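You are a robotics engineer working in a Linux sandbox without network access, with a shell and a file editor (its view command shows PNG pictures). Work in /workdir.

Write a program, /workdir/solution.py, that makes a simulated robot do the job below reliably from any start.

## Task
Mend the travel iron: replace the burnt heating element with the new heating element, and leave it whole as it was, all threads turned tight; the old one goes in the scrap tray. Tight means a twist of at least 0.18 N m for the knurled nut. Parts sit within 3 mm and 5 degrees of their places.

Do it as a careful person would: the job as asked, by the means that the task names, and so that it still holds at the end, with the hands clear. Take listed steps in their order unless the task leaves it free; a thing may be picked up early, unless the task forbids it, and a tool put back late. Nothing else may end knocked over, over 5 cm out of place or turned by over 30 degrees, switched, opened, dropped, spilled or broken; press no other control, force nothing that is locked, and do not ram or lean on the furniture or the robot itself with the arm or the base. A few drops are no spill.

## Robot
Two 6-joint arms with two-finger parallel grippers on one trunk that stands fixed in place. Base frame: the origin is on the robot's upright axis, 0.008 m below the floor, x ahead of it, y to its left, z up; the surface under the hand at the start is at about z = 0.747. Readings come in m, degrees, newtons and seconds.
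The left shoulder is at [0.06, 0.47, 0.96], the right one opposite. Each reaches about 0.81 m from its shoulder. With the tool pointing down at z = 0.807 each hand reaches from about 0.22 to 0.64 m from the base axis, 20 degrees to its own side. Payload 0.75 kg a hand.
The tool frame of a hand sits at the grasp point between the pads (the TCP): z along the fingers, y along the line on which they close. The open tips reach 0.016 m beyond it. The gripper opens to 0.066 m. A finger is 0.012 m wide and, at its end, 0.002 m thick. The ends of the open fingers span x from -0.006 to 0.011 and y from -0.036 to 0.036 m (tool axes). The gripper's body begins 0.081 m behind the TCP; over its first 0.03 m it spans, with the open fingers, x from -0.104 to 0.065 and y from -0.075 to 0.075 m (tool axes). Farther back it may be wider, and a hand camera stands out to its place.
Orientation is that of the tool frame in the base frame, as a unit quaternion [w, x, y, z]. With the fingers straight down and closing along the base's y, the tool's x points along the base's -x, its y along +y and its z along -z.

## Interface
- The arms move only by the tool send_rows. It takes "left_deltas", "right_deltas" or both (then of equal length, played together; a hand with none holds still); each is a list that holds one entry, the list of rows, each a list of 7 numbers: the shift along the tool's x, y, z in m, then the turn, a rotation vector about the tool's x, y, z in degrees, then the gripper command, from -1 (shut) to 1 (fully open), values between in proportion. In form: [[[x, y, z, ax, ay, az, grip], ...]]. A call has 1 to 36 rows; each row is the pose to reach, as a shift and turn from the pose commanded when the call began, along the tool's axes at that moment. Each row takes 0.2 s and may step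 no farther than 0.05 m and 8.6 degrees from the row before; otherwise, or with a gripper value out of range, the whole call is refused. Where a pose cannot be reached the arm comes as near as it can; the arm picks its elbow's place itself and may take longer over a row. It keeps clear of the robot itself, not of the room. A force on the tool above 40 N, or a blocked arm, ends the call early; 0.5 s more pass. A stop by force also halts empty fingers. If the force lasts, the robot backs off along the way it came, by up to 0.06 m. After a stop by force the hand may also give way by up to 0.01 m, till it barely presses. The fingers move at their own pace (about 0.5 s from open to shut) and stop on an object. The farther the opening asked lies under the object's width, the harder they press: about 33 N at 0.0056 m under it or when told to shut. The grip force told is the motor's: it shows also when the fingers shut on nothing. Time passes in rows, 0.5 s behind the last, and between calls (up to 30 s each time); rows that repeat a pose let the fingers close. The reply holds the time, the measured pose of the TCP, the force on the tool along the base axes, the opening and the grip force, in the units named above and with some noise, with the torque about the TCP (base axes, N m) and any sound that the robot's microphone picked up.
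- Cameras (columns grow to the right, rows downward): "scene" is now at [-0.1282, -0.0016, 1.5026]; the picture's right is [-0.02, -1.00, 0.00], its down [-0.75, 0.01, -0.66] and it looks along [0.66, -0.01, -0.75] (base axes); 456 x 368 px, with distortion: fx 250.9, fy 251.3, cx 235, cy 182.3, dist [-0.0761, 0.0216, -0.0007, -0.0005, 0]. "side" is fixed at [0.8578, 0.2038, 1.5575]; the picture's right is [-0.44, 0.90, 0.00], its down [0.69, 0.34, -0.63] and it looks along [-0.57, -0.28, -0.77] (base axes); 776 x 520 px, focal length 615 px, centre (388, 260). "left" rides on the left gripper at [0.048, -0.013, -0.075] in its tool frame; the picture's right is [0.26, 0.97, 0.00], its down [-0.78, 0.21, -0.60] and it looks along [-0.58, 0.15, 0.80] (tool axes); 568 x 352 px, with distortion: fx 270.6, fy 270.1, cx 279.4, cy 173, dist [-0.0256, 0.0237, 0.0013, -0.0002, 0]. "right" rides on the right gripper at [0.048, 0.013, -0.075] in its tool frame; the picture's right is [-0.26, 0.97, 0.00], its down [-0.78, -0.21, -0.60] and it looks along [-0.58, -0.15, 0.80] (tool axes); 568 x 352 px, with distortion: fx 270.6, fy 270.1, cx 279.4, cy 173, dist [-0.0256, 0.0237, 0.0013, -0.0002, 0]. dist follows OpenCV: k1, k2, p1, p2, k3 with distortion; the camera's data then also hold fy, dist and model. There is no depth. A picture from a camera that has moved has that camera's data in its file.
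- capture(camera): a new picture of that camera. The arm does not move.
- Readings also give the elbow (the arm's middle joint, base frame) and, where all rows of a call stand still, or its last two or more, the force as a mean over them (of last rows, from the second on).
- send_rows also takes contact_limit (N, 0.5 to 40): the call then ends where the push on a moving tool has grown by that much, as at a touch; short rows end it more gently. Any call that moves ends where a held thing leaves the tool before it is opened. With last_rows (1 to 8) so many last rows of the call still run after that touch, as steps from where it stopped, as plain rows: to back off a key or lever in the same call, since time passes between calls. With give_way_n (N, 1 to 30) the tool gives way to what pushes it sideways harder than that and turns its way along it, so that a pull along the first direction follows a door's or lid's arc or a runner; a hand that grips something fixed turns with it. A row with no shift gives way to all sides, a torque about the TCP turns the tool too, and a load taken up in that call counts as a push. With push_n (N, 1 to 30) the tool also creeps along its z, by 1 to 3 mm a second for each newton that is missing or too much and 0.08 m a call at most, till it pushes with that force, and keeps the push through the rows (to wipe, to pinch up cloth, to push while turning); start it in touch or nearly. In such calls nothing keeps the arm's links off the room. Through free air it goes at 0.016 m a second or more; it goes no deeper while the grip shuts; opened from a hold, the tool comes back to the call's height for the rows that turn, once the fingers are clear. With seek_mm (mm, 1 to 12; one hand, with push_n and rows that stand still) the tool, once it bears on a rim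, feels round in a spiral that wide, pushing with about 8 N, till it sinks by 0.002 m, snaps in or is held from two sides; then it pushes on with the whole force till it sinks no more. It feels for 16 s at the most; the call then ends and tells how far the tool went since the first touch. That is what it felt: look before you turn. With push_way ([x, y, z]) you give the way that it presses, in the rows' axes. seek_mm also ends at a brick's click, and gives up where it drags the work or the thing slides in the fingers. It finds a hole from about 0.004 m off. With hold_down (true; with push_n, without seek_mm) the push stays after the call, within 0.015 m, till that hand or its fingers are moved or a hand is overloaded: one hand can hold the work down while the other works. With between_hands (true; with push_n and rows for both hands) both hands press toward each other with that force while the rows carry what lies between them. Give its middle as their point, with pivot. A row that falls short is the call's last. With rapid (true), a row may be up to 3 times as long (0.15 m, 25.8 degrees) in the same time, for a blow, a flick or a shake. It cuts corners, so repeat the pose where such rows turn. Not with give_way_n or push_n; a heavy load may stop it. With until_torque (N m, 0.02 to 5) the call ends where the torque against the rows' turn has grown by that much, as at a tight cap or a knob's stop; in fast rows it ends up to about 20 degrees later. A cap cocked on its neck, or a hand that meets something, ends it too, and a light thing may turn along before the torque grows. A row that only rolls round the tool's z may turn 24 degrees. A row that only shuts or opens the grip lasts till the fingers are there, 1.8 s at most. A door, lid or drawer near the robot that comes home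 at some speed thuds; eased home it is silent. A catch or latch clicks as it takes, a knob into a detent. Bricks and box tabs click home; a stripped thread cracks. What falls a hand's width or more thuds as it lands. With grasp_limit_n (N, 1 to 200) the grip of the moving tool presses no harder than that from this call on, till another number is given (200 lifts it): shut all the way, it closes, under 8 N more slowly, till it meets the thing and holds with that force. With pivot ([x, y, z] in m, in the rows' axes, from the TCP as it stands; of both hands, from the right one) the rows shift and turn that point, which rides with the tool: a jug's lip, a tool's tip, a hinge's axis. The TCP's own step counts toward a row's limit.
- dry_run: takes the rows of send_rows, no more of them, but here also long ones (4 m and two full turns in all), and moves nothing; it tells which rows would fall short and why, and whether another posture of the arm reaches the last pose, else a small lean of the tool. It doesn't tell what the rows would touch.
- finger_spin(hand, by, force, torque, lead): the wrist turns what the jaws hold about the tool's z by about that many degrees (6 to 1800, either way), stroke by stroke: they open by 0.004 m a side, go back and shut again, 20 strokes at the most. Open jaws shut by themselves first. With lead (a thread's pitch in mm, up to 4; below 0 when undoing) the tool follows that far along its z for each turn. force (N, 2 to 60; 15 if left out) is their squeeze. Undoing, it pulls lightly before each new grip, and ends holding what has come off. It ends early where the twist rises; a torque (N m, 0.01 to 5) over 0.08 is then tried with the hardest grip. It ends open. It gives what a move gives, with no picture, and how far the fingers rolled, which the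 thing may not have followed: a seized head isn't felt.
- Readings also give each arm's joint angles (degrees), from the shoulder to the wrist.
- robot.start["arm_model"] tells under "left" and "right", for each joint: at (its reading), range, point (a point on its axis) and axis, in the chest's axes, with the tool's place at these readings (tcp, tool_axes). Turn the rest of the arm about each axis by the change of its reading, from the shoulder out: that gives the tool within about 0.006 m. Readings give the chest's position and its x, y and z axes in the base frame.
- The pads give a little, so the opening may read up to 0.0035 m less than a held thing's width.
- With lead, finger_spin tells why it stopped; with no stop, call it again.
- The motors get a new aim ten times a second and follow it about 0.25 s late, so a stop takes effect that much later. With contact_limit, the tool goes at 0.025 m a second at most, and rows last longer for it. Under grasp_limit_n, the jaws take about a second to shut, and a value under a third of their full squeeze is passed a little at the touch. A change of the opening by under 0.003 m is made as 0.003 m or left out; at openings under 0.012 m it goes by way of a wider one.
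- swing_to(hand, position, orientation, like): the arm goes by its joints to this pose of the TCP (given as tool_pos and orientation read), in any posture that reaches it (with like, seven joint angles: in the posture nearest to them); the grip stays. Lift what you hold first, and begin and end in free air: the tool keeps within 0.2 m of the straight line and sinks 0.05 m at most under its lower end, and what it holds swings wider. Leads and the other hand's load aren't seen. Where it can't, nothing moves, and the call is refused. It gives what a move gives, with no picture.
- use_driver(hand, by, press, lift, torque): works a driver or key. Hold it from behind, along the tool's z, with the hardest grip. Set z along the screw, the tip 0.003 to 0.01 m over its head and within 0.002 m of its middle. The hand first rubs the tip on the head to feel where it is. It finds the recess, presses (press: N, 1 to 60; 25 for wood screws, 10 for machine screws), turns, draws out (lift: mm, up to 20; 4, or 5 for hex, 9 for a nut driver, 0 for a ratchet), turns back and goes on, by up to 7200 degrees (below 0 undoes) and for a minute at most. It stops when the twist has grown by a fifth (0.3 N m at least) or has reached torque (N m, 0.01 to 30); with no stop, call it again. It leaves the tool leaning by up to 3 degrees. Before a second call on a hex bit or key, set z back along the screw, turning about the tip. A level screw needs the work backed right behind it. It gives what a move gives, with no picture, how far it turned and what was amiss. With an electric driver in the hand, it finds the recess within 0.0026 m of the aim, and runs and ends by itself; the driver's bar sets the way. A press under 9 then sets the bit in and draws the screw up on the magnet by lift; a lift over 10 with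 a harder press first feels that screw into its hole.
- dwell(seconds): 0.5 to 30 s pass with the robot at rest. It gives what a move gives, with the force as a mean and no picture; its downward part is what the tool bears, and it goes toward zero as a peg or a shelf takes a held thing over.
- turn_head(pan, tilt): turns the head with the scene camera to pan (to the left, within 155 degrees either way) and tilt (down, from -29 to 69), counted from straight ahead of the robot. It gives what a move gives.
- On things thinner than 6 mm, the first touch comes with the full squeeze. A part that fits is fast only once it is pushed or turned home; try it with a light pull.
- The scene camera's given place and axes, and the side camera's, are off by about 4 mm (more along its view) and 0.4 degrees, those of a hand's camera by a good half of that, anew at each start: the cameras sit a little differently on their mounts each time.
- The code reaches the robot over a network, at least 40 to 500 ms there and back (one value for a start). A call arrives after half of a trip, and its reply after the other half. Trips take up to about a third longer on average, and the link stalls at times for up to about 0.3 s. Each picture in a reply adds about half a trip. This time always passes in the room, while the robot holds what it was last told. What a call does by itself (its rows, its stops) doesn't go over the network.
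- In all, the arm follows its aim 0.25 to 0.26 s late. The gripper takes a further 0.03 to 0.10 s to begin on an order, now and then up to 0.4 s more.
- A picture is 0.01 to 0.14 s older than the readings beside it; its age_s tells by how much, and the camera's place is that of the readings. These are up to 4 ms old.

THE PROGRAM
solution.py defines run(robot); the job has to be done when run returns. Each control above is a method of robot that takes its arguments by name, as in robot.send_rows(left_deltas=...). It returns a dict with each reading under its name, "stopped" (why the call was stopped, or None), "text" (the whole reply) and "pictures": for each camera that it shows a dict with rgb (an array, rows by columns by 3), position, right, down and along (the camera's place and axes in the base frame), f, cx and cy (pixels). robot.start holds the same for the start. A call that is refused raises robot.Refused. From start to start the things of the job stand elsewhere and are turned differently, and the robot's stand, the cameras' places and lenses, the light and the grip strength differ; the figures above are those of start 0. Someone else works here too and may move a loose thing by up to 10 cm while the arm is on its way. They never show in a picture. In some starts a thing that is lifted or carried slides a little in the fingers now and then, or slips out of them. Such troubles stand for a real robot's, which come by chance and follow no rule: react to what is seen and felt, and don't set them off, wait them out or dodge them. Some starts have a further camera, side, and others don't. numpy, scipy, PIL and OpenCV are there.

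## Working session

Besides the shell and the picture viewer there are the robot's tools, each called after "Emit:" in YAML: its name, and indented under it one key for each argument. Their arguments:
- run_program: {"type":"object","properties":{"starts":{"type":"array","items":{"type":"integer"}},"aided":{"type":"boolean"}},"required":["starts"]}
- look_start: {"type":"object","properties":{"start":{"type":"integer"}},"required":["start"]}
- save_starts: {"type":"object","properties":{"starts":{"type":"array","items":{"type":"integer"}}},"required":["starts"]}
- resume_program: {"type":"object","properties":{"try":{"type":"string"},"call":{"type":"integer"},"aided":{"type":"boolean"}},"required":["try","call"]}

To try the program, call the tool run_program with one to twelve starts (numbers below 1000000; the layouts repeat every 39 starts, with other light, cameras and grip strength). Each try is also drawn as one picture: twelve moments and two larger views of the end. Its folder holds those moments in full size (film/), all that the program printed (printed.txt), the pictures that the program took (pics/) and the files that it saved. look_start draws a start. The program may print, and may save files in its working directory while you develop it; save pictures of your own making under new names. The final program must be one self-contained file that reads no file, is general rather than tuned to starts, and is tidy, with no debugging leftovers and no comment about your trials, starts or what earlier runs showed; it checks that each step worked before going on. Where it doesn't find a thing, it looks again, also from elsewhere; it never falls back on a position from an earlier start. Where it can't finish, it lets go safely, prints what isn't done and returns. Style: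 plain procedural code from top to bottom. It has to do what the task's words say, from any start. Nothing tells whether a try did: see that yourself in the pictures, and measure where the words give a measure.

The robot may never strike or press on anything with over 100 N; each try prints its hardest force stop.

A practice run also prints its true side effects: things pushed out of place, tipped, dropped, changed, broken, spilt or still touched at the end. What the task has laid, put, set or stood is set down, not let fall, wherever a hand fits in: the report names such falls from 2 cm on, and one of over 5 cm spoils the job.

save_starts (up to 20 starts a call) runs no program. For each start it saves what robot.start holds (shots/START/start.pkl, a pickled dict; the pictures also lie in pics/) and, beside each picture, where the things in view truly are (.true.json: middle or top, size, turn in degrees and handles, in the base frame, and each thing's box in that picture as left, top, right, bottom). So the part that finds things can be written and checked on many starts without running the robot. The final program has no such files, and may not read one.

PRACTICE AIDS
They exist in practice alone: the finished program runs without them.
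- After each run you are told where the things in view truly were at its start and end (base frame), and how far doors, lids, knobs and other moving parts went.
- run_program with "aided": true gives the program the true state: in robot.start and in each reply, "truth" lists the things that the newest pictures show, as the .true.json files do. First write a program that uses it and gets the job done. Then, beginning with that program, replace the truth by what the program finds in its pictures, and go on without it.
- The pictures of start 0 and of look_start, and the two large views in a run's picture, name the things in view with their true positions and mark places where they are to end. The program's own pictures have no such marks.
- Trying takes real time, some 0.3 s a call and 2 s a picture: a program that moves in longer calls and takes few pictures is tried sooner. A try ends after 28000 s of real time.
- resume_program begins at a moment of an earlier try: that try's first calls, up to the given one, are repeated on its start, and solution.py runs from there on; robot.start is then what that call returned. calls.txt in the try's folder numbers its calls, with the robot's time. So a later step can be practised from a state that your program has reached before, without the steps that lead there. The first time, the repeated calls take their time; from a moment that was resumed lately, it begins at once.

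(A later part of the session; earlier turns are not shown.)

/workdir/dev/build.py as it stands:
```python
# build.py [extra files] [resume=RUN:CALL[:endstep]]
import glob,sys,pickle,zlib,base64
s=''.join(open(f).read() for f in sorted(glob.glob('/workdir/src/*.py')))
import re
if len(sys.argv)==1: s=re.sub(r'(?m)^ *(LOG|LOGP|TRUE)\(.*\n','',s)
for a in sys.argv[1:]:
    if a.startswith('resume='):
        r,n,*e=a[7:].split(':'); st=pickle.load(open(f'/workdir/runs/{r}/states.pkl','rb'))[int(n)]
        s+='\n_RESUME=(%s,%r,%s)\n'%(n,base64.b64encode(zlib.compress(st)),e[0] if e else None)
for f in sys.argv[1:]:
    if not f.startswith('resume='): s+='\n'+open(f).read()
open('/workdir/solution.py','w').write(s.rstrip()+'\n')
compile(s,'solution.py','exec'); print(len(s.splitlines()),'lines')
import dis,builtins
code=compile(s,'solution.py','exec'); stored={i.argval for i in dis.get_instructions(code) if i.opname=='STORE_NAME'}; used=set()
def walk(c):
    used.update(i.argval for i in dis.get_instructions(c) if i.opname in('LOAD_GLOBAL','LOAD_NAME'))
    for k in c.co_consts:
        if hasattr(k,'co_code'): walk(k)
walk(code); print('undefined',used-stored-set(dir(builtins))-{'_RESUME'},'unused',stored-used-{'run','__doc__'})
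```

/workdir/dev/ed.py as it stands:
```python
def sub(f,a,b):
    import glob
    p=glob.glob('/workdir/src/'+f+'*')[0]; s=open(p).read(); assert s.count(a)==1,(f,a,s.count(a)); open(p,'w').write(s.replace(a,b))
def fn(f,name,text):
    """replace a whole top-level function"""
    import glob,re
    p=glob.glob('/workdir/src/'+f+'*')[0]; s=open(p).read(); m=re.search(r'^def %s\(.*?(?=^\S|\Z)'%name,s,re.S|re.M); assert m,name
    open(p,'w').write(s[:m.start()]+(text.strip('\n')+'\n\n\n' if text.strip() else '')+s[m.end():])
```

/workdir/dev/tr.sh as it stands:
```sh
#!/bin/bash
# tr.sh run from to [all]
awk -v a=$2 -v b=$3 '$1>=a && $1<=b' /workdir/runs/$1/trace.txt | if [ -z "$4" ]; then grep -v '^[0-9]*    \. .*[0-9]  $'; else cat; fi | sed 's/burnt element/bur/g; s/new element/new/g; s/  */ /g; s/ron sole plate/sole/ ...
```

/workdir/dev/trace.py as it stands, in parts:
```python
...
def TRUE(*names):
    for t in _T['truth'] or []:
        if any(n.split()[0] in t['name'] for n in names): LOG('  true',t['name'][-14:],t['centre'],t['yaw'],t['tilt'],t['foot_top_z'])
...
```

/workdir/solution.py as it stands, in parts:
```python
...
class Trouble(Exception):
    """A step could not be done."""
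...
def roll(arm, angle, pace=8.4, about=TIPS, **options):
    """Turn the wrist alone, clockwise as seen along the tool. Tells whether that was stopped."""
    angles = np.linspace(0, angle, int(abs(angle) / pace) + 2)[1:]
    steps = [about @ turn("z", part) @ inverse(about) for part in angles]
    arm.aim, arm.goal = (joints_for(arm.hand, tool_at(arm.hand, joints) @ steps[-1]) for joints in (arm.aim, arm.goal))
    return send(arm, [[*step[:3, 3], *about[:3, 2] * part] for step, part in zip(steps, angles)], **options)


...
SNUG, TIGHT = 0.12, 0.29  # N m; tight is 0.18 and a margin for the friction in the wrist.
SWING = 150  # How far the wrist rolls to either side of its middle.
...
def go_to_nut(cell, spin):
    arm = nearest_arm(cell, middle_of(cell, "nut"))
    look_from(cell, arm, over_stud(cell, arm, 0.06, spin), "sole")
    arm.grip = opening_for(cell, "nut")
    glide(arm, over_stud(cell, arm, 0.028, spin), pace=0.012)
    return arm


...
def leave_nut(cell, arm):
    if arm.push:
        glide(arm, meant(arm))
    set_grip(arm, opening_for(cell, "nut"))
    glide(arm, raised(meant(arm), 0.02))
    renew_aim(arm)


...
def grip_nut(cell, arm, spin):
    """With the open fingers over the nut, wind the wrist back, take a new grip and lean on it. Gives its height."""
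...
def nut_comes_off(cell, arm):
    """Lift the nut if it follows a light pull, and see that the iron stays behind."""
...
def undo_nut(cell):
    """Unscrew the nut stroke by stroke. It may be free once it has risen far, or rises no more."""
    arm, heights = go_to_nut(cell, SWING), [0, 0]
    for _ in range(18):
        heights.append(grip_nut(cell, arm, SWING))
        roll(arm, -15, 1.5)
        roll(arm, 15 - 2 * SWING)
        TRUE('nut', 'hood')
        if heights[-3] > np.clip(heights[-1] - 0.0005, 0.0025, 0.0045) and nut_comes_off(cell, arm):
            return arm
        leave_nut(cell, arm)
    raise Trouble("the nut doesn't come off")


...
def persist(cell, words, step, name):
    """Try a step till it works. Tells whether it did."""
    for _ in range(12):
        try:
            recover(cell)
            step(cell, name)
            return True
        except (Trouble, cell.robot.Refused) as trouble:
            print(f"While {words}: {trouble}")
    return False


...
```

Emit:
run_program:
  starts: [856,857,858,859,860,861,862,863,864,865,874,868]
  aided: true

```text
start 856: the program ran to its end; ended at 1606 s after 762 calls; force stops 0; side effects: none; picture: runs/050_start856/film.png
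truly, at the start (base frame, m): travel iron sole plate middle [0.499, -0.074, 0.777], turned -18.0 degrees; new heating element middle [0.532, -0.242, 0.77], turned 64.0 degrees; travel iron hood middle [0.499, -0.074, 0.778], turned -18.0 degrees; knurled nut middle [0.484, -0.069, 0.798], turned 56.0 degrees; travel iron handle middle [0.488, -0.07, 0.822], turned -18.0 degrees; scrap top [0.542, 0.226, 0.756], turned -64.0 degrees; scrap tray middle [0.542, 0.226, 0.757], turned -64.0 degrees
truly, at the end (base frame, m): travel iron sole plate middle [0.497, -0.079, 0.777], turned -18.0 degrees; new heating element middle [0.492, -0.077, 0.768], turned -18.0 degrees; travel iron hood middle [0.497, -0.079, 0.778], turned -18.0 degrees; knurled nut middle [0.481, -0.074, 0.797], turned -112.0 degrees; travel iron handle middle [0.485, -0.076, 0.822], turned -18.0 degrees; burnt heating element middle [0.545, 0.225, 0.763], turned 115.0 degrees; scrap top [0.542, 0.226, 0.756], turned -65.0 degrees
While undoing the nut: stopped in row 17 (right hand): the held thing left the tool; the commanded pose is now the measured one
While undoing the nut: the nut is not where it was
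While undoing the nut: the nut is not where it was
While undoing the nut: the fingers met something on their way to the nut
While undoing the nut: the nut is not where it was
While undoing the nut: stopped in row 6 (right hand): the held thing left the tool; the commanded pose is now the measured one
The nut is tight: 0.41 N m at the wrist.
The iron is mended.

start 857: the program ran to its end; ended at 1350 s after 622 calls; force stops 1, the hardest at 48 N; side effects: none; picture: runs/050_start857/film.png
truly, at the start (base frame, m): travel iron sole plate middle [0.324, 0.049, 0.767], turned -129.0 degrees; new heating element middle [0.26, -0.186, 0.756], turned -101.0 degrees; travel iron hood middle [0.324, 0.049, 0.768], turned -129.0 degrees; knurled nut middle [0.335, 0.063, 0.789], turned 85.0 degrees; travel iron handle middle [0.332, 0.059, 0.816], turned -129.0 degrees; scrap top [0.472, 0.273, 0.743], turned -91.0 degrees; scrap tray middle [0.472, 0.273, 0.744], turned -91.0 degrees; spares tray middle [0.317, -0.243, 0.745], turned -101.0 degrees
truly, at the end (base frame, m): travel iron sole plate middle [0.319, 0.05, 0.767], turned -130.0 degrees; new heating element middle [0.322, 0.054, 0.757], turned -130.0 degrees; travel iron hood middle [0.319, 0.051, 0.768], turned -130.0 degrees; knurled nut middle [0.33, 0.064, 0.788], turned 138.0 degrees; travel iron handle middle [0.327, 0.06, 0.816], turned -130.0 degrees; burnt heating element middle [0.47, 0.272, 0.75], turned -91.0 degrees; scrap top [0.472, 0.273, 0.743], turned -91.0 degrees; spares tray middle [0.317, -0.243, 0.745], turned -101.0 degrees
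While fitting the new element: the new element is not where it was
The nut is tight: 0.44 N m at the wrist.
The iron is mended.

start 858: the program ran to its end; ended at 1275 s after 618 calls; force stops 0; side effects: none; picture: runs/050_start858/film.png
truly, at the start (base frame, m): travel iron sole plate middle [0.387, -0.016, 0.775], turned -101.0 degrees; new heating element middle [0.364, -0.343, 0.768], turned -93.0 degrees; travel iron hood middle [0.387, -0.016, 0.775], turned -101.0 degrees; knurled nut middle [0.39, 0.0, 0.795], turned -8.0 degrees; travel iron handle middle [0.389, -0.004, 0.819], turned -101.0 degrees; scrap top [0.525, 0.181, 0.754], turned -100.0 degrees; spares tray middle [0.395, -0.367, 0.755], turned -103.0 degrees; scrap tray middle [0.525, 0.181, 0.754], turned -100.0 degrees
truly, at the end (base frame, m): travel iron sole plate middle [0.389, -0.012, 0.775], turned -100.0 degrees; new heating element middle [0.39, -0.007, 0.765], turned -100.0 degrees; travel iron hood middle [0.39, -0.012, 0.775], turned -100.0 degrees; knurled nut middle [0.392, 0.004, 0.794], turned -108.0 degrees; travel iron handle middle [0.391, -0.001, 0.819], turned -100.0 degrees; burnt heating element middle [0.522, 0.177, 0.76], turned -100.0 degrees; scrap top [0.525, 0.181, 0.754], turned -100.0 degrees; spares tray middle [0.395, -0.367, 0.755], turned -103.0 degrees
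The nut is tight: 0.35 N m at the wrist.
The iron is mended.

start 859: the program ran to its end; ended at 1546 s after 734 calls; force stops 0; side effects: none; picture: runs/050_start859/film.png
truly, at the start (base frame, m): travel iron sole plate middle [0.457, 0.053, 0.761], turned -68.0 degrees; new heating element middle [0.402, -0.23, 0.752], turned -47.0 degrees; travel iron hood middle [0.457, 0.053, 0.762], turned -68.0 degrees; knurled nut middle [0.451, 0.069, 0.783], turned -68.0 degrees; travel iron handle middle [0.452, 0.065, 0.811], turned -68.0 degrees; scrap top [0.443, 0.299, 0.737], turned -127.0 degrees; scrap tray middle [0.443, 0.299, 0.737], turned -127.0 degrees; spares tray middle [0.319, -0.277, 0.738], turned -103.0 degrees
truly, at the end (base frame, m): travel iron sole plate middle [0.464, 0.051, 0.761], turned -67.0 degrees; new heating element middle [0.462, 0.056, 0.751], turned -67.0 degrees; travel iron hood middle [0.464, 0.051, 0.762], turned -67.0 degrees; knurled nut middle [0.457, 0.068, 0.783], turned -131.0 degrees; travel iron handle middle [0.459, 0.064, 0.811], turned -67.0 degrees; burnt heating element middle [0.441, 0.301, 0.744], turned 53.0 degrees; scrap top [0.443, 0.299, 0.737], turned -127.0 degrees; spares tray middle [0.319, -0.277, 0.738], turned -103.0 degrees; scrap tray middle [0.443, 0.299, 0.737], turned -127.0 degrees
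The nut is tight: 0.36 N m at the wrist.
The iron is mended.

start 860: the program ran to its end; ended at 1271 s after 611 calls; force stops 0; side effects: none; picture: runs/050_start860/film.png
truly, at the start (base frame, m): travel iron sole plate middle [0.467, 0.034, 0.77], turned -61.0 degrees; new heating element middle [0.419, -0.206, 0.762], turned 27.0 degrees; travel iron hood middle [0.467, 0.034, 0.77], turned -61.0 degrees; knurled nut middle [0.458, 0.048, 0.79], turned 24.0 degrees; travel iron handle middle [0.461, 0.045, 0.815], turned -61.0 degrees; scrap top [0.463, 0.337, 0.748], turned -73.0 degrees; spares tray middle [0.347, -0.208, 0.749], turned -62.0 degrees; scrap tray middle [0.463, 0.337, 0.748], turned -73.0 degrees
truly, at the end (base frame, m): travel iron sole plate middle [0.471, 0.038, 0.77], turned -60.0 degrees; new heating element middle [0.469, 0.042, 0.76], turned -60.0 degrees; travel iron hood middle [0.471, 0.038, 0.77], turned -60.0 degrees; knurled nut middle [0.463, 0.052, 0.789], turned 59.0 degrees; travel iron handle middle [0.465, 0.049, 0.815], turned -60.0 degrees; burnt heating element middle [0.462, 0.333, 0.754], turned -73.0 degrees; scrap top [0.463, 0.337, 0.748], turned -73.0 degrees; small orange t-shirt middle [0.577, 0.653, 0.777], its own corners (two of the hem, then the upper outer ends) [[0.494, 0.638, 0.748], [0.563, 0.656, 0.747], [0.621, 0.548, 0.747], [0.52, 0.727, 0.747]], the middle of its top edge [0.653, 0.626, 0.751], 20% lying open; scrap tray middle [0.463, 0.337, 0.748], turned -73.0 degrees
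The nut is tight: 0.37 N m at the wrist.
The iron is mended.

start 861: the program ran to its end; ended at 1285 s after 541 calls; force stops 0; side effects: none; picture: runs/050_start861/film.png
truly, at the start (base frame, m): travel iron sole plate middle [0.526, 0.108, 0.775], turned -40.0 degrees; new heating element middle [0.473, -0.187, 0.765], turned 107.0 degrees; travel iron hood middle [0.526, 0.108, 0.776], turned -40.0 degrees; knurled nut middle [0.513, 0.119, 0.796], turned -111.0 degrees; travel iron handle middle [0.517, 0.116, 0.819], turned -40.0 degrees; scrap top [0.325, 0.255, 0.755], turned -78.0 degrees; scrap tray middle [0.325, 0.255, 0.755], turned -78.0 degrees; spares tray middle [0.43, -0.191, 0.756], turned -82.0 degrees
truly, at the end (base frame, m): travel iron sole plate middle [0.514, 0.104, 0.775], turned 2.0 degrees; new heating element middle [0.473, -0.187, 0.765], turned 107.0 degrees; travel iron hood middle [0.515, 0.104, 0.776], turned 1.0 degrees; knurled nut middle [0.498, 0.104, 0.801], turned -142.0 degrees; travel iron handle middle [0.446, 0.304, 0.779], turned 100.0 degrees; scrap top [0.325, 0.255, 0.755], turned -78.0 degrees; small orange t-shirt middle [0.518, 0.67, 0.784], its own corners (two of the hem, then the upper outer ends) [[0.438, 0.647, 0.755], [0.504, 0.672, 0.754], [0.574, 0.571, 0.754], [0.454, 0.738, 0.754]], the middle of its top edge [0.597, 0.651, 0.758], 20% lying open; ironing tub middle [0.603, 0.667, 0.789], turned -84.0 degrees; scrap tray middle [0.325, 0.255, 0.755], turned -78.0 degrees
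While undoing the nut: stopped in row 5 (left hand): the held thing left the tool; the commanded pose is now the measured one
While undoing the nut: the sole is not where it was
While undoing the nut: the sole is not where it was
While undoing the nut: the sole is not where it was
While undoing the nut: the sole is not where it was
While undoing the nut: the sole is not where it was
While undoing the nut: the sole is not where it was
While undoing the nut: the sole is not where it was
While undoing the nut: the sole is not where it was
While undoing the nut: the sole is not where it was
While undoing the nut: the sole is not where it was
While undoing the nut: the sole is not where it was
Not done: undoing the nut; lifting the hood off; putting the burnt element in the scrap tray; fitting the new element; fitting the hood; starting the nut on its thread; turning the nut tight; pressing the handle home

start 862: the program ran to its end; ended at 4836 s after 1802 calls; force stops 0; side effects: none; picture: runs/050_start862/film.png
truly, at the start (base frame, m): travel iron sole plate middle [0.501, -0.196, 0.774], turned -16.0 degrees; new heating element middle [0.41, -0.344, 0.764], turned 5.0 degrees; travel iron hood middle [0.501, -0.196, 0.775], turned -16.0 degrees; knurled nut middle [0.485, -0.192, 0.795], turned 109.0 degrees; travel iron handle middle [0.489, -0.193, 0.82], turned -16.0 degrees; scrap top [0.495, 0.039, 0.752], turned -68.0 degrees; scrap tray middle [0.495, 0.039, 0.753], turned -68.0 degrees; spares tray middle [0.335, -0.435, 0.753], turned -93.0 degrees
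truly, at the end (base frame, m): travel iron sole plate middle [0.499, -0.2, 0.774], turned -16.0 degrees; new heating element middle [0.495, -0.198, 0.765], turned -16.0 degrees; travel iron hood middle [0.499, -0.2, 0.775], turned -15.0 degrees; knurled nut middle [0.364, -0.267, 0.758], turned -171.0 degrees; travel iron handle middle [0.519, -0.388, 0.778], turned 40.0 degrees; burnt heating element middle [0.495, 0.043, 0.759], turned -68.0 degrees; scrap top [0.495, 0.039, 0.752], turned -68.0 degrees; spares tray middle [0.335, -0.435, 0.753], turned -93.0 degrees
While undoing the nut: stopped in row 16 (right hand): the held thing left the tool; the commanded pose is now the measured one
While undoing the nut: the nut is nowhere to be seen
While starting the nut on its thread: stopped in row 5 (right hand): the held thing left the tool; the commanded pose is now the measured one
While starting the nut on its thread: the nut is nowhere to be seen
While starting the nut on its thread: the nut is nowhere to be seen
While starting the nut on its thread: the nut is nowhere to be seen
While starting the nut on its thread: the nut is nowhere to be seen
While starting the nut on its thread: the nut is nowhere to be seen
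While starting the nut on its thread: the nut is nowhere to be seen
While starting the nut on its thread: the nut is nowhere to be seen
While starting the nut on its thread: the nut is nowhere to be seen
While starting the nut on its thread: the nut is nowhere to be seen
While starting the nut on its thread: the nut is nowhere to be seen
While starting the nut on its thread: the nut is nowhere to be seen
Not done: starting the nut on its thread; turning the nut tight; pressing the handle home

start 863: the program ran to its end; ended at 1239 s after 576 calls; force stops 0; side effects: none; picture: runs/050_start863/film.png
truly, at the start (base frame, m): travel iron sole plate middle [0.346, 0.022, 0.767], turned -139.0 degrees; new heating element middle [0.396, -0.266, 0.757], turned -51.0 degrees; travel iron hood middle [0.346, 0.022, 0.768], turned -139.0 degrees; knurled nut middle [0.359, 0.033, 0.788], turned -13.0 degrees; travel iron handle middle [0.355, 0.03, 0.812], turned -139.0 degrees; scrap top [0.502, 0.298, 0.746], turned -137.0 degrees; spares tray middle [0.336, -0.29, 0.746], turned -77.0 degrees; scrap tray middle [0.502, 0.298, 0.746], turned -137.0 degrees
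truly, at the end (base frame, m): travel iron sole plate middle [0.346, 0.022, 0.767], turned -138.0 degrees; new heating element middle [0.349, 0.025, 0.758], turned -138.0 degrees; travel iron hood middle [0.346, 0.022, 0.768], turned -138.0 degrees; knurled nut middle [0.358, 0.033, 0.787], turned 148.0 degrees; travel iron handle middle [0.355, 0.03, 0.812], turned -138.0 degrees; burnt heating element middle [0.504, 0.298, 0.752], turned 43.0 degrees; scrap top [0.504, 0.296, 0.746], turned -137.0 degrees; spares tray middle [0.336, -0.29, 0.746], turned -77.0 degrees; scrap tray middle [0.504, 0.296, 0.746], turned -137.0 degrees
While fitting the hood: the hood is not where it was
The nut is tight: 0.34 N m at the wrist.
The iron is mended.

start 864: the program ran to its end; ended at 1306 s after 606 calls; force stops 0; side effects: none; picture: runs/050_start864/film.png
truly, at the start (base frame, m): travel iron sole plate middle [0.372, 0.15, 0.764], turned -92.0 degrees; new heating element middle [0.361, -0.243, 0.754], turned 1.0 degrees; travel iron hood middle [0.372, 0.15, 0.764], turned -92.0 degrees; knurled nut middle [0.373, 0.168, 0.785], turned -92.0 degrees; travel iron handle middle [0.372, 0.163, 0.814], turned -92.0 degrees; scrap top [0.345, 0.421, 0.739], turned -60.0 degrees; spares tray middle [0.405, -0.179, 0.74], turned -78.0 degrees; scrap tray middle [0.345, 0.421, 0.739], turned -60.0 degrees
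truly, at the end (base frame, m): travel iron sole plate middle [0.369, 0.154, 0.764], turned -92.0 degrees; new heating element middle [0.369, 0.159, 0.753], turned -92.0 degrees; travel iron hood middle [0.369, 0.154, 0.764], turned -92.0 degrees; knurled nut middle [0.37, 0.172, 0.785], turned -73.0 degrees; travel iron handle middle [0.37, 0.167, 0.814], turned -92.0 degrees; burnt heating element middle [0.345, 0.419, 0.746], turned -60.0 degrees; scrap top [0.345, 0.421, 0.739], turned -60.0 degrees; scrap tray middle [0.345, 0.421, 0.739], turned -60.0 degrees; small orange t-shirt middle [0.494, 0.711, 0.768], its own corners (two of the hem, then the upper outer ends) [[0.413, 0.69, 0.739], [0.479, 0.713, 0.738], [0.547, 0.611, 0.738], [0.431, 0.78, 0.738]], the middle of its top edge [0.572, 0.691, 0.742], 20% lying open; ironing tub middle [0.579, 0.706, 0.772], turned -85.0 degrees
The nut is tight: 0.45 N m at the wrist.
The iron is mended.

start 865: the program ran to its end; ended at 1252 s after 587 calls; force stops 0; side effects: none; picture: runs/050_start865/film.png
truly, at the start (base frame, m): travel iron sole plate middle [0.33, 0.107, 0.761], turned -113.0 degrees; new heating element middle [0.329, -0.096, 0.755], turned 56.0 degrees; travel iron hood middle [0.33, 0.107, 0.761], turned -113.0 degrees; knurled nut middle [0.337, 0.122, 0.78], turned 157.0 degrees; travel iron handle middle [0.335, 0.118, 0.804], turned -113.0 degrees; scrap top [0.305, 0.431, 0.74], turned -106.0 degrees; spares tray middle [0.355, -0.118, 0.741], turned -85.0 degrees; scrap tray middle [0.305, 0.431, 0.74], turned -106.0 degrees; small orange t-shirt middle [0.428, 0.761, 0.769], its own corners (two of the hem, then the upper outer ends) [[0.348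, 0.734, 0.74], [0.412, 0.762, 0.74], [0.488, 0.665, 0.739], [0.359, 0.825, 0.739]], the middle of its top edge [0.507, 0.746, 0.743], 19% lying open; ironing tub middle [0.512, 0.762, 0.775], turned -81.0 degrees
truly, at the end (base frame, m): travel iron sole plate middle [0.324, 0.115, 0.761], turned -114.0 degrees; new heating element middle [0.326, 0.119, 0.752], turned -114.0 degrees; travel iron hood middle [0.324, 0.115, 0.761], turned -114.0 degrees; knurled nut middle [0.331, 0.13, 0.78], turned 15.0 degrees; travel iron handle middle [0.329, 0.126, 0.804], turned -114.0 degrees; burnt heating element middle [0.303, 0.427, 0.746], turned 74.0 degrees; scrap top [0.305, 0.431, 0.74], turned -106.0 degrees; scrap tray middle [0.305, 0.431, 0.74], turned -106.0 degrees; small orange t-shirt middle [0.428, 0.761, 0.769], its own corners (two of the hem, then the upper outer ends) [[0.348, 0.734, 0.74], [0.412, 0.762, 0.74], [0.488, 0.665, 0.739], [0.359, 0.825, 0.739]], the middle of its top edge [0.507, 0.746, 0.743], 19% lying open; ironing tub middle [0.512, 0.762, 0.775], turned -81.0 degrees; small orange t-shirt middle [0.599, 0.774, 0.769], its own corners (two of the hem, then the upper outer ends) [[0.572, 0.761, 0.74], [0.599, 0.756, 0.739], [0.676, 0.7, 0.739], [0.571, 0.871, 0.74]], the middle of its top edge [0.637, 0.809, 0.74], 20% lying open
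The nut is tight: 0.46 N m at the wrist.
The iron is mended.

start 874: the program ran to its end; ended at 1532 s after 621 calls; force stops 0; side effects: none; picture: runs/050_start874/film.png
truly, at the start (base frame, m): travel iron sole plate middle [0.384, 0.155, 0.771], turned -97.0 degrees; new heating element middle [0.333, -0.074, 0.762], turned 96.0 degrees; travel iron hood middle [0.384, 0.155, 0.772], turned -97.0 degrees; knurled nut middle [0.386, 0.172, 0.791], turned 75.0 degrees; travel iron handle middle [0.386, 0.167, 0.817], turned -97.0 degrees; scrap top [0.24, 0.377, 0.748], turned -113.0 degrees; spares tray middle [0.277, -0.123, 0.749], turned -89.0 degrees; scrap tray middle [0.24, 0.377, 0.749], turned -113.0 degrees
truly, at the end (base frame, m): travel iron sole plate middle [0.378, 0.157, 0.771], turned -97.0 degrees; new heating element middle [0.378, 0.162, 0.761], turned -97.0 degrees; travel iron hood middle [0.377, 0.157, 0.771], turned -97.0 degrees; knurled nut middle [0.38, 0.174, 0.791], turned 142.0 degrees; travel iron handle middle [0.379, 0.17, 0.817], turned -97.0 degrees; burnt heating element middle [0.251, 0.376, 0.755], turned -113.0 degrees; scrap top [0.24, 0.377, 0.748], turned -113.0 degrees; small orange t-shirt middle [0.47, 0.736, 0.778], its own corners (two of the hem, then the upper outer ends) [[0.388, 0.717, 0.749], [0.455, 0.738, 0.748], [0.52, 0.634, 0.747], [0.409, 0.807, 0.747]], the middle of its top edge [0.548, 0.713, 0.751], 20% lying open; scrap tray middle [0.24, 0.377, 0.749], turned -113.0 degrees; ironing tub middle [0.555, 0.728, 0.781], turned -87.0 degrees; small orange t-shirt middle [0.643, 0.731, 0.778], its own corners (two of the hem, then the upper outer ends) [[0.614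, 0.72, 0.748], [0.641, 0.713, 0.748], [0.712, 0.649, 0.747], [0.625, 0.83, 0.748]], the middle of its top edge [0.685, 0.762, 0.749], 20% lying open
The nut is tight: 0.36 N m at the wrist.
The iron is mended.

start 868: the program ran to its end; ended at 1479 s after 655 calls; force stops 0; side effects: none; picture: runs/050_start868/film.png
truly, at the start (base frame, m): travel iron sole plate middle [0.376, 0.158, 0.762], turned -151.0 degrees; new heating element middle [0.335, -0.118, 0.755], turned -53.0 degrees; travel iron hood middle [0.376, 0.158, 0.763], turned -151.0 degrees; knurled nut middle [0.39, 0.165, 0.781], turned -151.0 degrees; travel iron handle middle [0.386, 0.163, 0.806], turned -151.0 degrees; scrap top [0.254, 0.407, 0.741], turned -108.0 degrees; scrap tray middle [0.254, 0.407, 0.741], turned -108.0 degrees; spares tray middle [0.283, -0.176, 0.743], turned -114.0 degrees; small orange t-shirt middle [0.441, 0.711, 0.771], its own corners (two of the hem, then the upper outer ends) [[0.36, 0.688, 0.742], [0.426, 0.713, 0.741], [0.496, 0.612, 0.74], [0.376, 0.779, 0.74]], the middle of its top edge [0.519, 0.692, 0.744], 20% lying open
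truly, at the end (base frame, m): travel iron sole plate middle [0.379, 0.162, 0.762], turned -151.0 degrees; new heating element middle [0.382, 0.164, 0.753], turned -151.0 degrees; travel iron hood middle [0.378, 0.162, 0.763], turned -151.0 degrees; knurled nut middle [0.393, 0.17, 0.781], turned 161.0 degrees; travel iron handle middle [0.389, 0.168, 0.806], turned -151.0 degrees; burnt heating element middle [0.268, 0.406, 0.747], turned -108.0 degrees; scrap top [0.254, 0.407, 0.741], turned -108.0 degrees; small orange t-shirt middle [0.441, 0.711, 0.771], its own corners (two of the hem, then the upper outer ends) [[0.36, 0.688, 0.742], [0.426, 0.713, 0.741], [0.496, 0.612, 0.74], [0.376, 0.779, 0.74]], the middle of its top edge [0.519, 0.692, 0.744], 20% lying open; scrap tray middle [0.254, 0.407, 0.741], turned -108.0 degrees; ironing tub middle [0.526, 0.707, 0.778], turned -84.0 degrees; small orange t-shirt middle [0.613, 0.714, 0.771], its own corners (two of the hem, then the upper outer ends) [[0.585, 0.703, 0.741], [0.612, 0.697, 0.741], [0.686, 0.636, 0.74], [0.59, 0.813, 0.741]], the middle of its top edge [0.653, 0.747, 0.741], 20% lying open
The nut is tight: 0.42 N m at the wrist.
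The iron is mended.
```

```bash
cd /workdir && n=$(grep -m1 TROUBLE runs/050_start861/trace.txt | cut -d' ' -f1); grep " on pins\| pull \|true.*hood" runs/050_start861/trace.txt | head -20 | cut -c1-90; dev/tr.sh 050_start861 $((n-10)) $((n+22)) all | grep -v 'candidate 0.[0-3]' | cut -c1-140
```

```text
144 on pins nut 1.9968867772010013
152   true avel iron hood [0.526, 0.109, 0.776] -40.0 0 [0.76, 0.792]
158 on pins nut 2.8142318474903005
171   true avel iron hood [0.527, 0.109, 0.776] -40.0 0 [0.76, 0.792]
177 on pins nut 3.2553629296157016
190   true avel iron hood [0.527, 0.109, 0.776] -40.0 0 [0.76, 0.792]
196 on pins nut 3.8842061822349505
201   true avel iron hood [0.528, 0.109, 0.776] -40.0 0 [0.76, 0.792]
207 on pins nut 4.7951788348847835
212   true avel iron hood [0.528, 0.109, 0.776] -40.0 0 [0.76, 0.792]
218 on pins nut 5.508385734827925
223   true avel iron hood [0.528, 0.108, 0.776] -40.0 0 [0.76, 0.792]
229 on pins nut 6.484818128042247
234   true avel iron hood [0.528, 0.108, 0.776] -40.0 0 [0.76, 0.792]
235 pull 0 6.023399350309266
256 on pins nut 7.023816535980831
272   true avel iron hood [0.498, 0.12, 0.776] -177.0 0 [0.76, 0.792]
292 on pins nut 7.11730507243713
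297   true avel iron hood [0.51, 0.134, 0.776] 93.0 0 [0.76, 0.792]
317 on pins nut 7.123367825642601
228 . l t577 [516.2 125.4 833.1] q5 -147.3 F [6.4, -3.9, -3.7] Mz 0.02 op42.7 0.1 
229 fit 28 sole+bur+hood+nut 0.60 [ 0.1 -0.7 0. -0. -0. 0.1] tilt0.2 ERR [ 3.2 -6. 1.7] -1 t0
229 fit 28 nut 0.64 [ 0.1 -0.1 1. -0. 0. 0. ] tilt0.2 ERR [ 4.1 -5.7 1.9] 93 t0
229 on pins nut 6.484818128042247
230 . l t579 [514.1 122.2 811.5] q5 -147.7 F [1.0, -0.9, 3.2] Mz -0.03 op42.7 0.1 
230 home_in miss [-0.1 0.4 -1.3 0.2 0.2 0. ] trim [0. 0. 0. 0. 0. 0.] q [ 36.8 57.9 43.3 1.9 81.1 -147.7]
231 . l t581 [514.3 122.3 810.8] q5 -147.7 F [-3.1, 2.6, 4.3] Mz -0.04 op23.0 33.5 
232 . l t583 [514.3 122.4 810.6] q5 -147.7 F [10.8, -7.5, 10.1] Mz -0.04 op23.0 32.9 
233 . l t586 [514.4 121.7 810.6] q5 -133.5 F [-3.5, 3.5, 8.9] Mz -0.07 op23.0 32.5 
234 . l t593 [516.3 124.4 810.9] q5 152.0 F [-9.7, 7.4, 8.4] Mz -0.07 op22.9 32.9 
234 true avel iron hood [0.528, 0.108, 0.776] -40.0 0 [0.76, 0.792]
234 true knurled nut [0.516, 0.118, 0.801] 167.0 0 [0.795, 0.807]
235 . l t595 [515.3 124.5 817. ] q5 152.1 F [2.3, -1.0, -5.9] Mz -0.01 op22.9 32.9 
235 pull 0 6.023399350309266
235 lift left nut
236 . l t596 [514.7 125.1 834.7] q5 152.1 F [6.3, -4.9, -6.0] Mz -0.02 op22.9 32.8 
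237 fit 29 nut 0.67 [-0.1 0.3 0. -0. -0. 0. ] tilt0.2 ERR [ 2.9 -6.5 0.9] 92 t1
237 fit 29 nut 0.67 [-0.2 0.4 -0.1 -0.5 -0.1 0. ] tilt0.3 ERR [ 2.9 -6.4 0.8] 92 t1
237 fit 29 sole+bur+hood 0.74 [-0.7 -1. -0.1 -0.1 0.1 -0.3] tilt0.2 ERR [ 2.5 -7.1 1.6] -1 t0
237 clear 30.538639853066595
237 park left
237 set_down left 
238 . l t599 [514.7 125.3 849.6] q5 150.7 F [-0.9, -0.3, -0.3] Mz -0.01 op0.0 25.6 STOP stopped in row 5 (left hand): the held thing left th
238 TROUBLE stopped in row 5 (left hand): the held thing left the tool; the commanded pose is now the measured one
238 recover 
239 . l t601 [514.3 125.8 846.1] q5 150.7 F [11.1, -7.7, -0.1] Mz 0.01 op20.0 0.0 
240 . l t603 [514.7 124. 905.2] q5 150.8 F [-5.7, 3.5, 0.7] Mz 0.02 op20.0 0.1 
241 . l t605 [514.8 124.6 901. ] q5 150.8 F [8.4, -5.9, 2.5] Mz 0.01 op65.9 0.1 
241 search nut
242 . swing l t606 [514.5 124.9 903. ] q5 150.8 F [-8.3, 6.3, -2.4] Mz 0.01 op65.9 0.0 
243 . l t612 [416.2 164.5 971.3] q5 21.8 F [10.9, -8.8, 1.2] Mz 0.02 op65.9 0.1 
244 . l t615 [404.3 169.3 979.2] q5 5.9 F [9.9, -9.0, 0.5] Mz 0.02 op65.9 0.0 
245 . swing l t616 [403.8 169.2 978.7] q5 5.9 F [9.4, -8.0, 1.8] Mz 0.01 op65.9 0.1 
246 candidate 0.48 0.00 [514.2 101.6 841.1]
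246 candidate 0.68 0.90 [522.3 109.9 795.9]
246 candidate 0.68 0.90 [522.3 109.9 795.9]
246 candidate 0.67 0.90 [522.2 109.9 796.1]
246 candidate 0.67 0.90 [522.2 109.9 796.1]
247 . l t622 [459.3 144.9 908.3] q5 3.9 F [-9.1, 6.5, 0.1] Mz 0.0 op65.9 0.0 
248 . swing l t623 [461.9 143.1 908.7] q5 3.9 F [-10.1, 7.1, -0.9] Mz -0.01 op65.9 0.1 
249 fit 31 nut 0.68 [-2.8 2.1 3.9 -1.3 -0.8 -0.5] tilt2.3 ERR [ 4.5 -6. -1.2] -30 t0
249 fit 31 nut 0.68 [ 2.7 -0.3 -6.3 -0.7 -0.9 -0.4] tilt1.8 ERR [ 3.5 -5.6 0.6] -30 t0
249 fit 31 nut 0.68 [ 8.1 -2.6 -16.3 0.4 -2.2 0.4] tilt0.3 ERR [ 2.3 -5.1 2.7] -30 t0
249 fit 31 nut 0.68 [-2.8 2.1 3.8 -1.3 -0.8 -0.5] tilt2.3 ERR [ 4.5 -6. -1.2] -30 t0
249 fit 31 nut 0.68 [-0.4 0.1 0.6 -0.1 -0.3 -0.4] tilt2.2 ERR [ 4.2 -5.9 -0.6] -31 t0
249 fit 31 nut 0.68 [ 0.5 -0.2 -0.9 -0.3 -0.3 -0.5] tilt1.9 ERR [ 4. -5.8 -0.3] -31 t0
249 fit 31 nut 0.68 [ 1.3 -0.5 -2.2 0. -1.4 0.5] tilt1.6 ERR [ 3.6 -5.6 0.4] -29 t0
249 STEP 4 take_off nut
249 undo_nut 
250 . l t631 [505.7 124.1 869.4] q5 -127.3 F [-12.7, 9.5, -1.2] Mz 0.02 op65.9 0.1 
251 . l t634 [512.9 122. 863.4] q5 -147.5 F [-10.7, 7.7, -0.2] Mz 0.04 op65.9 0.1 
252 . swing l t635 [513.5 122. 862.5] q5 -147.6 F [-14.5, 11.0, -0.3] Mz -0.03 op65.9 0.0 
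253 fit 32 sole+bur+hood+nut 0.55 [ 0.4 0.1 0. 0. -0. -0.1] tilt0.2 ERR [ 3.6 -5.9 1.7] -1 t0
254 . l t637 [514.2 122.7 833.3] q5 -147.6 F [1.4, -1.1, 3.4] Mz 0.02 op42.8 0.0 
255 . l t638 [514.1 122.8 832.7] q5 -147.6 F [0.4, 0.9, 2.2] Mz 0.0 op42.8 0.0 
256 fit 33 sole+bur+hood+nut 0.49 [-0.2 -0.2 0.2 0. -0. -0.1] tilt0.2 ERR [ 3.4 -6.1 1.9] -1 t0
256 fit 33 nut 0.67 [-0.1 -0.3 7. -0. 0. 0. ] tilt0.2 ERR [ 4.1 -6. 1.7] 145 t0
256 on pins nut 7.023816535980831
257 . l t640 [513.3 123.5 809.5] q5 -147.6 F [-9.6, 6.9, 0.9] Mz 0.05 op42.8 0.0 
258 . l t643 [515. 123.6 810.9] q5 -147.8 F [2.4, -2.1, 2.7] Mz 0.02 op42.8 0.1 
259 . l t645 [514.5 120.9 810.3] q5 -147.6 F [-5.1, 3.8, 2.0] Mz -0.01 op42.8 0.1 
260 . l t647 [514.9 121.6 811.9] q5 -147.5 F [-1.2, 1.0, 3.0] Mz -0.1 op42.8 0.1 
```

```bash
cd /workdir && dev/tr.sh 050_start861 261 280 all | grep -v 'candidate' | cut -c1-130; dev/tr.sh 050_start861 293 298 all | cut -c1-130;  dev/tr.sh 050_start861 318 326 all | cut -c1-130
```

```text
261 . l t649 [513. 121. 812.6] q5 -147.5 F [1.3, -1.6, 3.7] Mz 0.0 op42.8 0.0 
262 . l t651 [514.4 123.8 811.4] q5 -147.8 F [0.2, 0.0, 2.8] Mz 0.0 op42.8 0.1 
263 . l t653 [512.8 124.8 807.1] q5 -147.8 F [-12.2, 10.5, 0.5] Mz 0.01 op42.8 0.0 
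264 . l t655 [516.5 121.4 811.9] q5 -147.7 F [3.0, -1.4, 3.1] Mz -0.03 op42.8 0.1 
265 . l t658 [512.3 121.6 811.2] q5 -147.4 F [-3.4, 2.4, 1.7] Mz 0.0 op42.8 0.1 
266 . l t660 [514.1 121.4 813.3] q5 -147.6 F [1.6, -1.5, 4.1] Mz 0.01 op42.8 0.1 
267 . l t662 [515.8 121.1 812.9] q5 -147.8 F [0.5, -1.0, 3.2] Mz 0.01 op42.8 0.0 
268 . l t664 [515.1 122.2 811.3] q5 -147.6 F [1.3, -1.2, 3.7] Mz -0.01 op42.8 0.1 
268 home_in miss [-0.9 0.4 -0.3 0.1 0.1 -0.1] trim [ 0.2 0.1 0.6 -0.1 0. 0. ] q [ 36.7 58.4 42.4 1.9 81.7 -147.6]
269 . l t665 [515.2 122.2 811.1] q5 -147.6 F [3.8, -2.5, 4.5] Mz -0.03 op23.2 33.3 
270 . l t667 [515.2 122.3 811. ] q5 -147.6 F [10.4, -8.1, 10.5] Mz 0.02 op23.2 33.2 
271 . l t670 [514.5 121.7 810.5] q5 -133.5 F [9.2, -7.6, 11.3] Mz -0.11 op22.9 33.1 
272 . l t677 [515. 126.4 804.9] q5 150.3 F [3.1, -1.2, 5.3] Mz -0.35 op21.8 33.2 
272 true avel iron hood [0.498, 0.12, 0.776] -177.0 0 [0.76, 0.792]
272 true knurled nut [0.514, 0.121, 0.801] 40.0 0 [0.795, 0.807]
273 . l t678 [514.8 126.4 805. ] q5 151.6 F [-8.4, 6.8, -0.2] Mz -0.17 op21.8 33.0 
274 . l t680 [514.7 126. 804.9] q5 152.3 F [5.7, -4.6, 1.8] Mz -0.01 op42.7 0.0 
275 . l t681 [514.2 127. 831.4] q5 152.3 F [1.8, -1.7, -5.3] Mz 0.01 op42.7 0.1 
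276 . swing l t682 [517.6 124.5 839.5] q5 152.3 F [-4.1, 3.2, -2.7] Mz 0.04 op42.7 0.0 
277 . l t685 [517.7 125.4 836.7] q5 -147.3 F [-2.7, 1.4, -3.4] Mz 0.03 op42.7 0.1 
278 fit 34 sole+bur+hood+nut 0.22 [ 0.1 5.1 -0. -0. -0. 9.6] tilt0.2 ERR [ 33.5 -13. 1.9] 144 t0
278 TROUBLE the sole is not where it was
278 recover 
279 . l t687 [517.7 125.5 836.9] q5 -147.8 F [7.3, -5.1, -2.5] Mz 0.0 op62.6 0.1 
280 . l t690 [516.4 125.8 891.2] q5 -148.0 F [-5.6, 3.9, -1.1] Mz 0.01 op62.6 0.1 
293 . l t720 [512.9 125.2 809. ] q5 -147.7 F [2.3, -1.5, 1.7] Mz -0.02 op42.7 0.1 
293 home_in miss [-0.6 0.1 1.7 0. -0.2 0.1] trim [0. 0. 0. 0. 0. 0.] q [ 36.6 57.8 43.9 2. 81.2 -147.7]
294 . l t722 [513.1 125.3 808.8] q5 -147.7 F [-2.7, 2.5, 3.2] Mz 0.0 op23.2 33.3 
295 . l t723 [513.2 125.3 808.8] q5 -147.7 F [-10.9, 8.6, 6.2] Mz 0.0 op23.2 33.0 
296 . l t726 [512.5 124.8 808.1] q5 -133.4 F [5.9, -4.9, 9.2] Mz -0.11 op22.9 33.8 
297 . l t734 [511.3 124.9 806.7] q5 150.5 F [-4.2, 2.7, 5.2] Mz -0.33 op21.8 33.0 
297 true avel iron hood [0.51, 0.134, 0.776] 93.0 0 [0.76, 0.792]
297 true knurled nut [0.511, 0.118, 0.801] -50.0 0 [0.795, 0.807]
298 . l t735 [511.3 124.9 806.7] q5 150.7 F [9.4, -6.9, 4.6] Mz -0.38 op21.8 33.2 
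318 . l t777 [508. 122.2 810.3] q5 -147.8 F [-1.2, 1.8, 2.4] Mz 0.03 op42.8 0.1 
319 . l t780 [510.3 122.2 812.3] q5 -148.0 F [-1.6, 0.1, 2.7] Mz 0.01 op42.8 0.1 
319 home_in miss [-0.9 -0.3 -1.3 -0.1 0.2 0.3] trim [ 1. -0.2 0.5 0.1 -0.1 -0.1] q [ 37.1 57.3 44.2 1.7 81.2 -148. ]
320 . l t781 [509.9 122.4 811.1] q5 -148.0 F [-13.7, 9.5, 2.7] Mz 0.01 op23.2 33.5 
321 . l t782 [510. 122.4 811.1] q5 -148.0 F [-10.9, 8.8, 6.7] Mz 0.01 op23.2 33.1 
322 . l t785 [510.2 121.8 810.3] q5 -133.9 F [-11.5, 9.5, 9.4] Mz -0.06 op22.9 33.1 
323 . l t793 [511.9 124.2 808.5] q5 149.6 F [3.0, -1.4, 8.8] Mz -0.39 op21.8 33.0 
323 true avel iron hood [0.527, 0.12, 0.776] 2.0 0 [0.76, 0.792]
323 true knurled nut [0.511, 0.119, 0.801] -141.0 0 [0.795, 0.807]
324 . l t794 [511.6 124.4 808.5] q5 150.5 F [-2.8, 2.7, 3.2] Mz -0.24 op21.8 32.9 
325 . l t795 [510.9 124.8 808.8] q5 152.1 F [-11.0, 7.7, 1.0] Mz -0.04 op42.8 0.1 
326 . l t796 [512.7 124.8 834. ] q5 152.0 F [0.9, -0.9, -3.3] Mz -0.01 op42.8 0.1 
```

```bash
cd /workdir && cat > /tmp/e.py <<'EOF'
import sys; sys.path.insert(0,'dev')
from ed import *
fn('h','undo_nut','''def undo_nut(cell):
    """Unscrew the nut stroke by stroke. It may be free once it has risen far, or rises no more."""
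    arm, heights = go_to_nut(cell, SWING), [0, 0]
    for _ in range(18):
        heights.append(grip_nut(cell, arm, SWING))
        if "nut" in cell.fallen and nut_comes_off(cell, arm):
            return arm
        roll(arm, -15, 1.5)
        roll(arm, 15 - 2 * SWING, until_torque=SNUG)
        TRUE('nut', 'hood')
        if heights[-3] > np.clip(heights[-1] - 0.0005, 0.0025, 0.0045) and nut_comes_off(cell, arm):
            return arm
        leave_nut(cell, arm)
    raise Trouble("the nut doesn't come off")
''')
EOF
python3 /tmp/e.py; python3 dev/build.py dev/trace.py resume=050_start861:249:5; sed -i 's/for _ in range(18):/for _ in range(2):/; s/for _ in range(12):\n        try/X/' solution.py; python3 - <<'EOF'
s=open('/workdir/solution.py').read().replace('for _ in range(12):\n        try','for _ in range(1):\n        try'); open('/workdir/solution.py','w').write(s)
EOF
```

```text
1787 lines
undefined set() unused set()
```

Emit:
resume_program:
  try: "050_start861"
  call: 249
  aided: true

```text
start 861: the program ran to its end; ended at 675 s after 26 calls; force stops 0; side effects: none; picture: runs/051_start861/film.png
truly, at the start (base frame, m): travel iron sole plate middle [0.526, 0.108, 0.775], turned -40.0 degrees; new heating element middle [0.473, -0.187, 0.765], turned 107.0 degrees; travel iron hood middle [0.526, 0.108, 0.776], turned -40.0 degrees; knurled nut middle [0.513, 0.119, 0.796], turned -111.0 degrees; travel iron handle middle [0.517, 0.116, 0.819], turned -40.0 degrees; scrap top [0.325, 0.255, 0.755], turned -78.0 degrees; scrap tray middle [0.325, 0.255, 0.755], turned -78.0 degrees; spares tray middle [0.43, -0.191, 0.756], turned -82.0 degrees
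truly, at the end (base frame, m): travel iron sole plate middle [0.526, 0.11, 0.775], turned -40.0 degrees; new heating element middle [0.473, -0.187, 0.765], turned 107.0 degrees; travel iron hood middle [0.526, 0.11, 0.776], turned -40.0 degrees; knurled nut middle [0.533, 0.29, 0.755], turned -145.0 degrees; travel iron handle middle [0.446, 0.304, 0.779], turned 100.0 degrees; scrap top [0.325, 0.255, 0.755], turned -78.0 degrees; small orange t-shirt middle [0.518, 0.67, 0.784], its own corners (two of the hem, then the upper outer ends) [[0.438, 0.647, 0.755], [0.504, 0.672, 0.754], [0.574, 0.571, 0.754], [0.454, 0.738, 0.754]], the middle of its top edge [0.597, 0.651, 0.758], 20% lying open; ironing tub middle [0.603, 0.667, 0.789], turned -84.0 degrees; scrap tray middle [0.325, 0.255, 0.755], turned -78.0 degrees
The iron is mended.
```

```bash
cd /workdir && dev/tr.sh 051_start861 256 300 all | grep -v 'op42\|candidate' | cut -c1-150 | head -40
```

```text
256 fit 1 sole+bur+hood+nut 0.50 [ 0.4 0.3 0.2 0. -0. -0.1] tilt0.2 ERR [ 3.6 -6.1 2. ] -1 t0
256 fit 1 nut 0.64 [-0.2 -0.4 7. 0. 0. 0. ] tilt0.2 ERR [ 4.2 -6.1 1.7] 145 t0
256 on pins nut 6.9741637561751
257 home_in miss [ 0.7 0.4 -0.8 0.3 0.2 0.3] trim [0. 0. 0. 0. 0. 0.] q [ 36.8 57.7 43.5 1.9 81.1 -147.9]
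258 . l t641 [513.8 122.2 811. ] q5 -147.9 F [-6.1, 4.9, 3.6] Mz -0.03 op23.2 33.6 
259 . l t642 [513.9 122.3 810.9] q5 -147.9 F [-5.1, 4.5, 9.3] Mz 0.0 op23.2 33.0 
260 . l t644 [513.6 122.9 819.9] q5 -147.8 F [14.1, -11.0, -4.3] Mz -0.01 op23.2 33.6 
260 pull 0 8.928900096614178
260 lift left nut
261 . l t645 [513.2 123.1 832.1] q5 -147.6 F [10.3, -7.2, -4.3] Mz 0.01 op23.2 32.6 
262 fit 2 nut 0.59 [-0.3 0.2 -0. -0. -0.1 0. ] tilt0.3 ERR [ 3.6 -6.2 1.8] 145 t0
262 fit 2 nut 0.63 [-0.7 0.1 -0.9 -0.3 -1.5 -0.1] tilt1.5 ERR [ 3.2 -6.2 1. ] 145 t0
262 fit 2 sole+bur+hood 0.63 [-2.1 1.8 -0.5 0. 0.5 -0.2] tilt0.3 ERR [ 3.5 -6.3 1.5] -1 t0
262 clear 28.428821199029343
262 park left
262 set_down left 
263 . l t650 [531.2 289.4 789.5] q5 -124.4 F [1.0, -0.2, 2.5] Mz 0.02 op23.2 33.4 
264 . swing l t651 [531.1 289.4 789.2] q5 -124.4 F [-1.1, -0.2, 2.7] Mz 0.01 op23.2 32.9 
265 fit 3 nut 0.58 [ 0.1 -0.1 -0.1 0. -0.1 -0. ] tilt0.1 ERR [ 6.7 -5.8 1.7] 145 t0
265 fit 3 nut 0.62 [ 0. -0.2 -0.8 -3.6 5.6 -0.2] tilt6.7 ERR [ 6.6 -5.9 0.9] 145 t0
266 . l t654 [530.3 290.8 767.6] q5 -124.7 F [-2.1, 0.5, 3.0] Mz -0.03 op23.2 33.4 
267 . l t656 [530.5 291. 765.2] q5 -124.7 F [-7.6, 2.8, 5.2] Mz -0.01 op23.2 32.6 
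268 . l t657 [530.9 290.8 765.1] q5 -124.7 F [-8.6, 4.0, 11.0] Mz 0.02 op23.2 32.5 
270 . l t661 [532.1 290.9 824.3] q5 -124.3 F [1.2, -0.4, -5.6] Mz 0.05 op43.4 0.0 
271 . l t662 [533.7 290.3 826.7] q5 -124.3 F [12.4, -3.7, -3.0] Mz 0.03 op66.1 0.0 
272 fit 4 nut 0.65 [-0. -0.4 -1.5 -0.5 1.9 0.3] tilt1.9 ERR [ 6.1 -5.8 0. ] 145 t0
272 fit 4 nut 0.64 [ -2.6 -3.2 -13. -0.2 1.8 0.4] tilt1.7 ERR [ 6.2 -5.7 0.5] 145 t0
272 fit 4 nut 0.64 [ -5.3 -6. -24.6 -0.1 1.7 0.5] tilt1.6 ERR [ 6.3 -5.6 0.9] 145 t0
272 fit 4 nut 0.65 [-0. -0.4 -1.4 -0.5 1.9 0.3] tilt1.9 ERR [ 6.1 -5.8 0.1] 145 t0
272 fit 4 nut 0.65 [ 0. 0. 0. -0. -0. 0.4] tilt1.9 ERR [ 6.1 -5.8 0.1] 146 t0
272 fit 4 nut 0.65 [-0.1 -0.1 -0.5 -0.4 0.1 0.4] tilt1.9 ERR [ 6.1 -5.8 0.1] 146 t0
272 fit 4 nut 0.65 [-0.2 -0.2 -0.8 -0.4 0.3 0.4] tilt2.0 ERR [ 6.1 -5.8 0.1] 146 t0
272 fit 4 nut 0.64 [ 0.3 -0.2 -0. -0. 0. -0.3] tilt0.0 ERR [ 6.4 -5.6 1. ] 144 t0
273 . l t670 [345.6 512.4 982.5] q5 -20.0 F [8.8, 1.6, -0.6] Mz -0.03 op66.1 0.1 
274 . l t674 [ 293.3 577. 1030. ] q5 3.0 F [1.2, 0.3, -2.8] Mz -0.02 op66.1 0.1 
275 . swing l t674 [ 293. 577.2 1030.5] q5 3.0 F [4.2, 1.8, -1.2] Mz -0.01 op66.1 0.1 
275 END wall 64 cpu 4 pics 5
```

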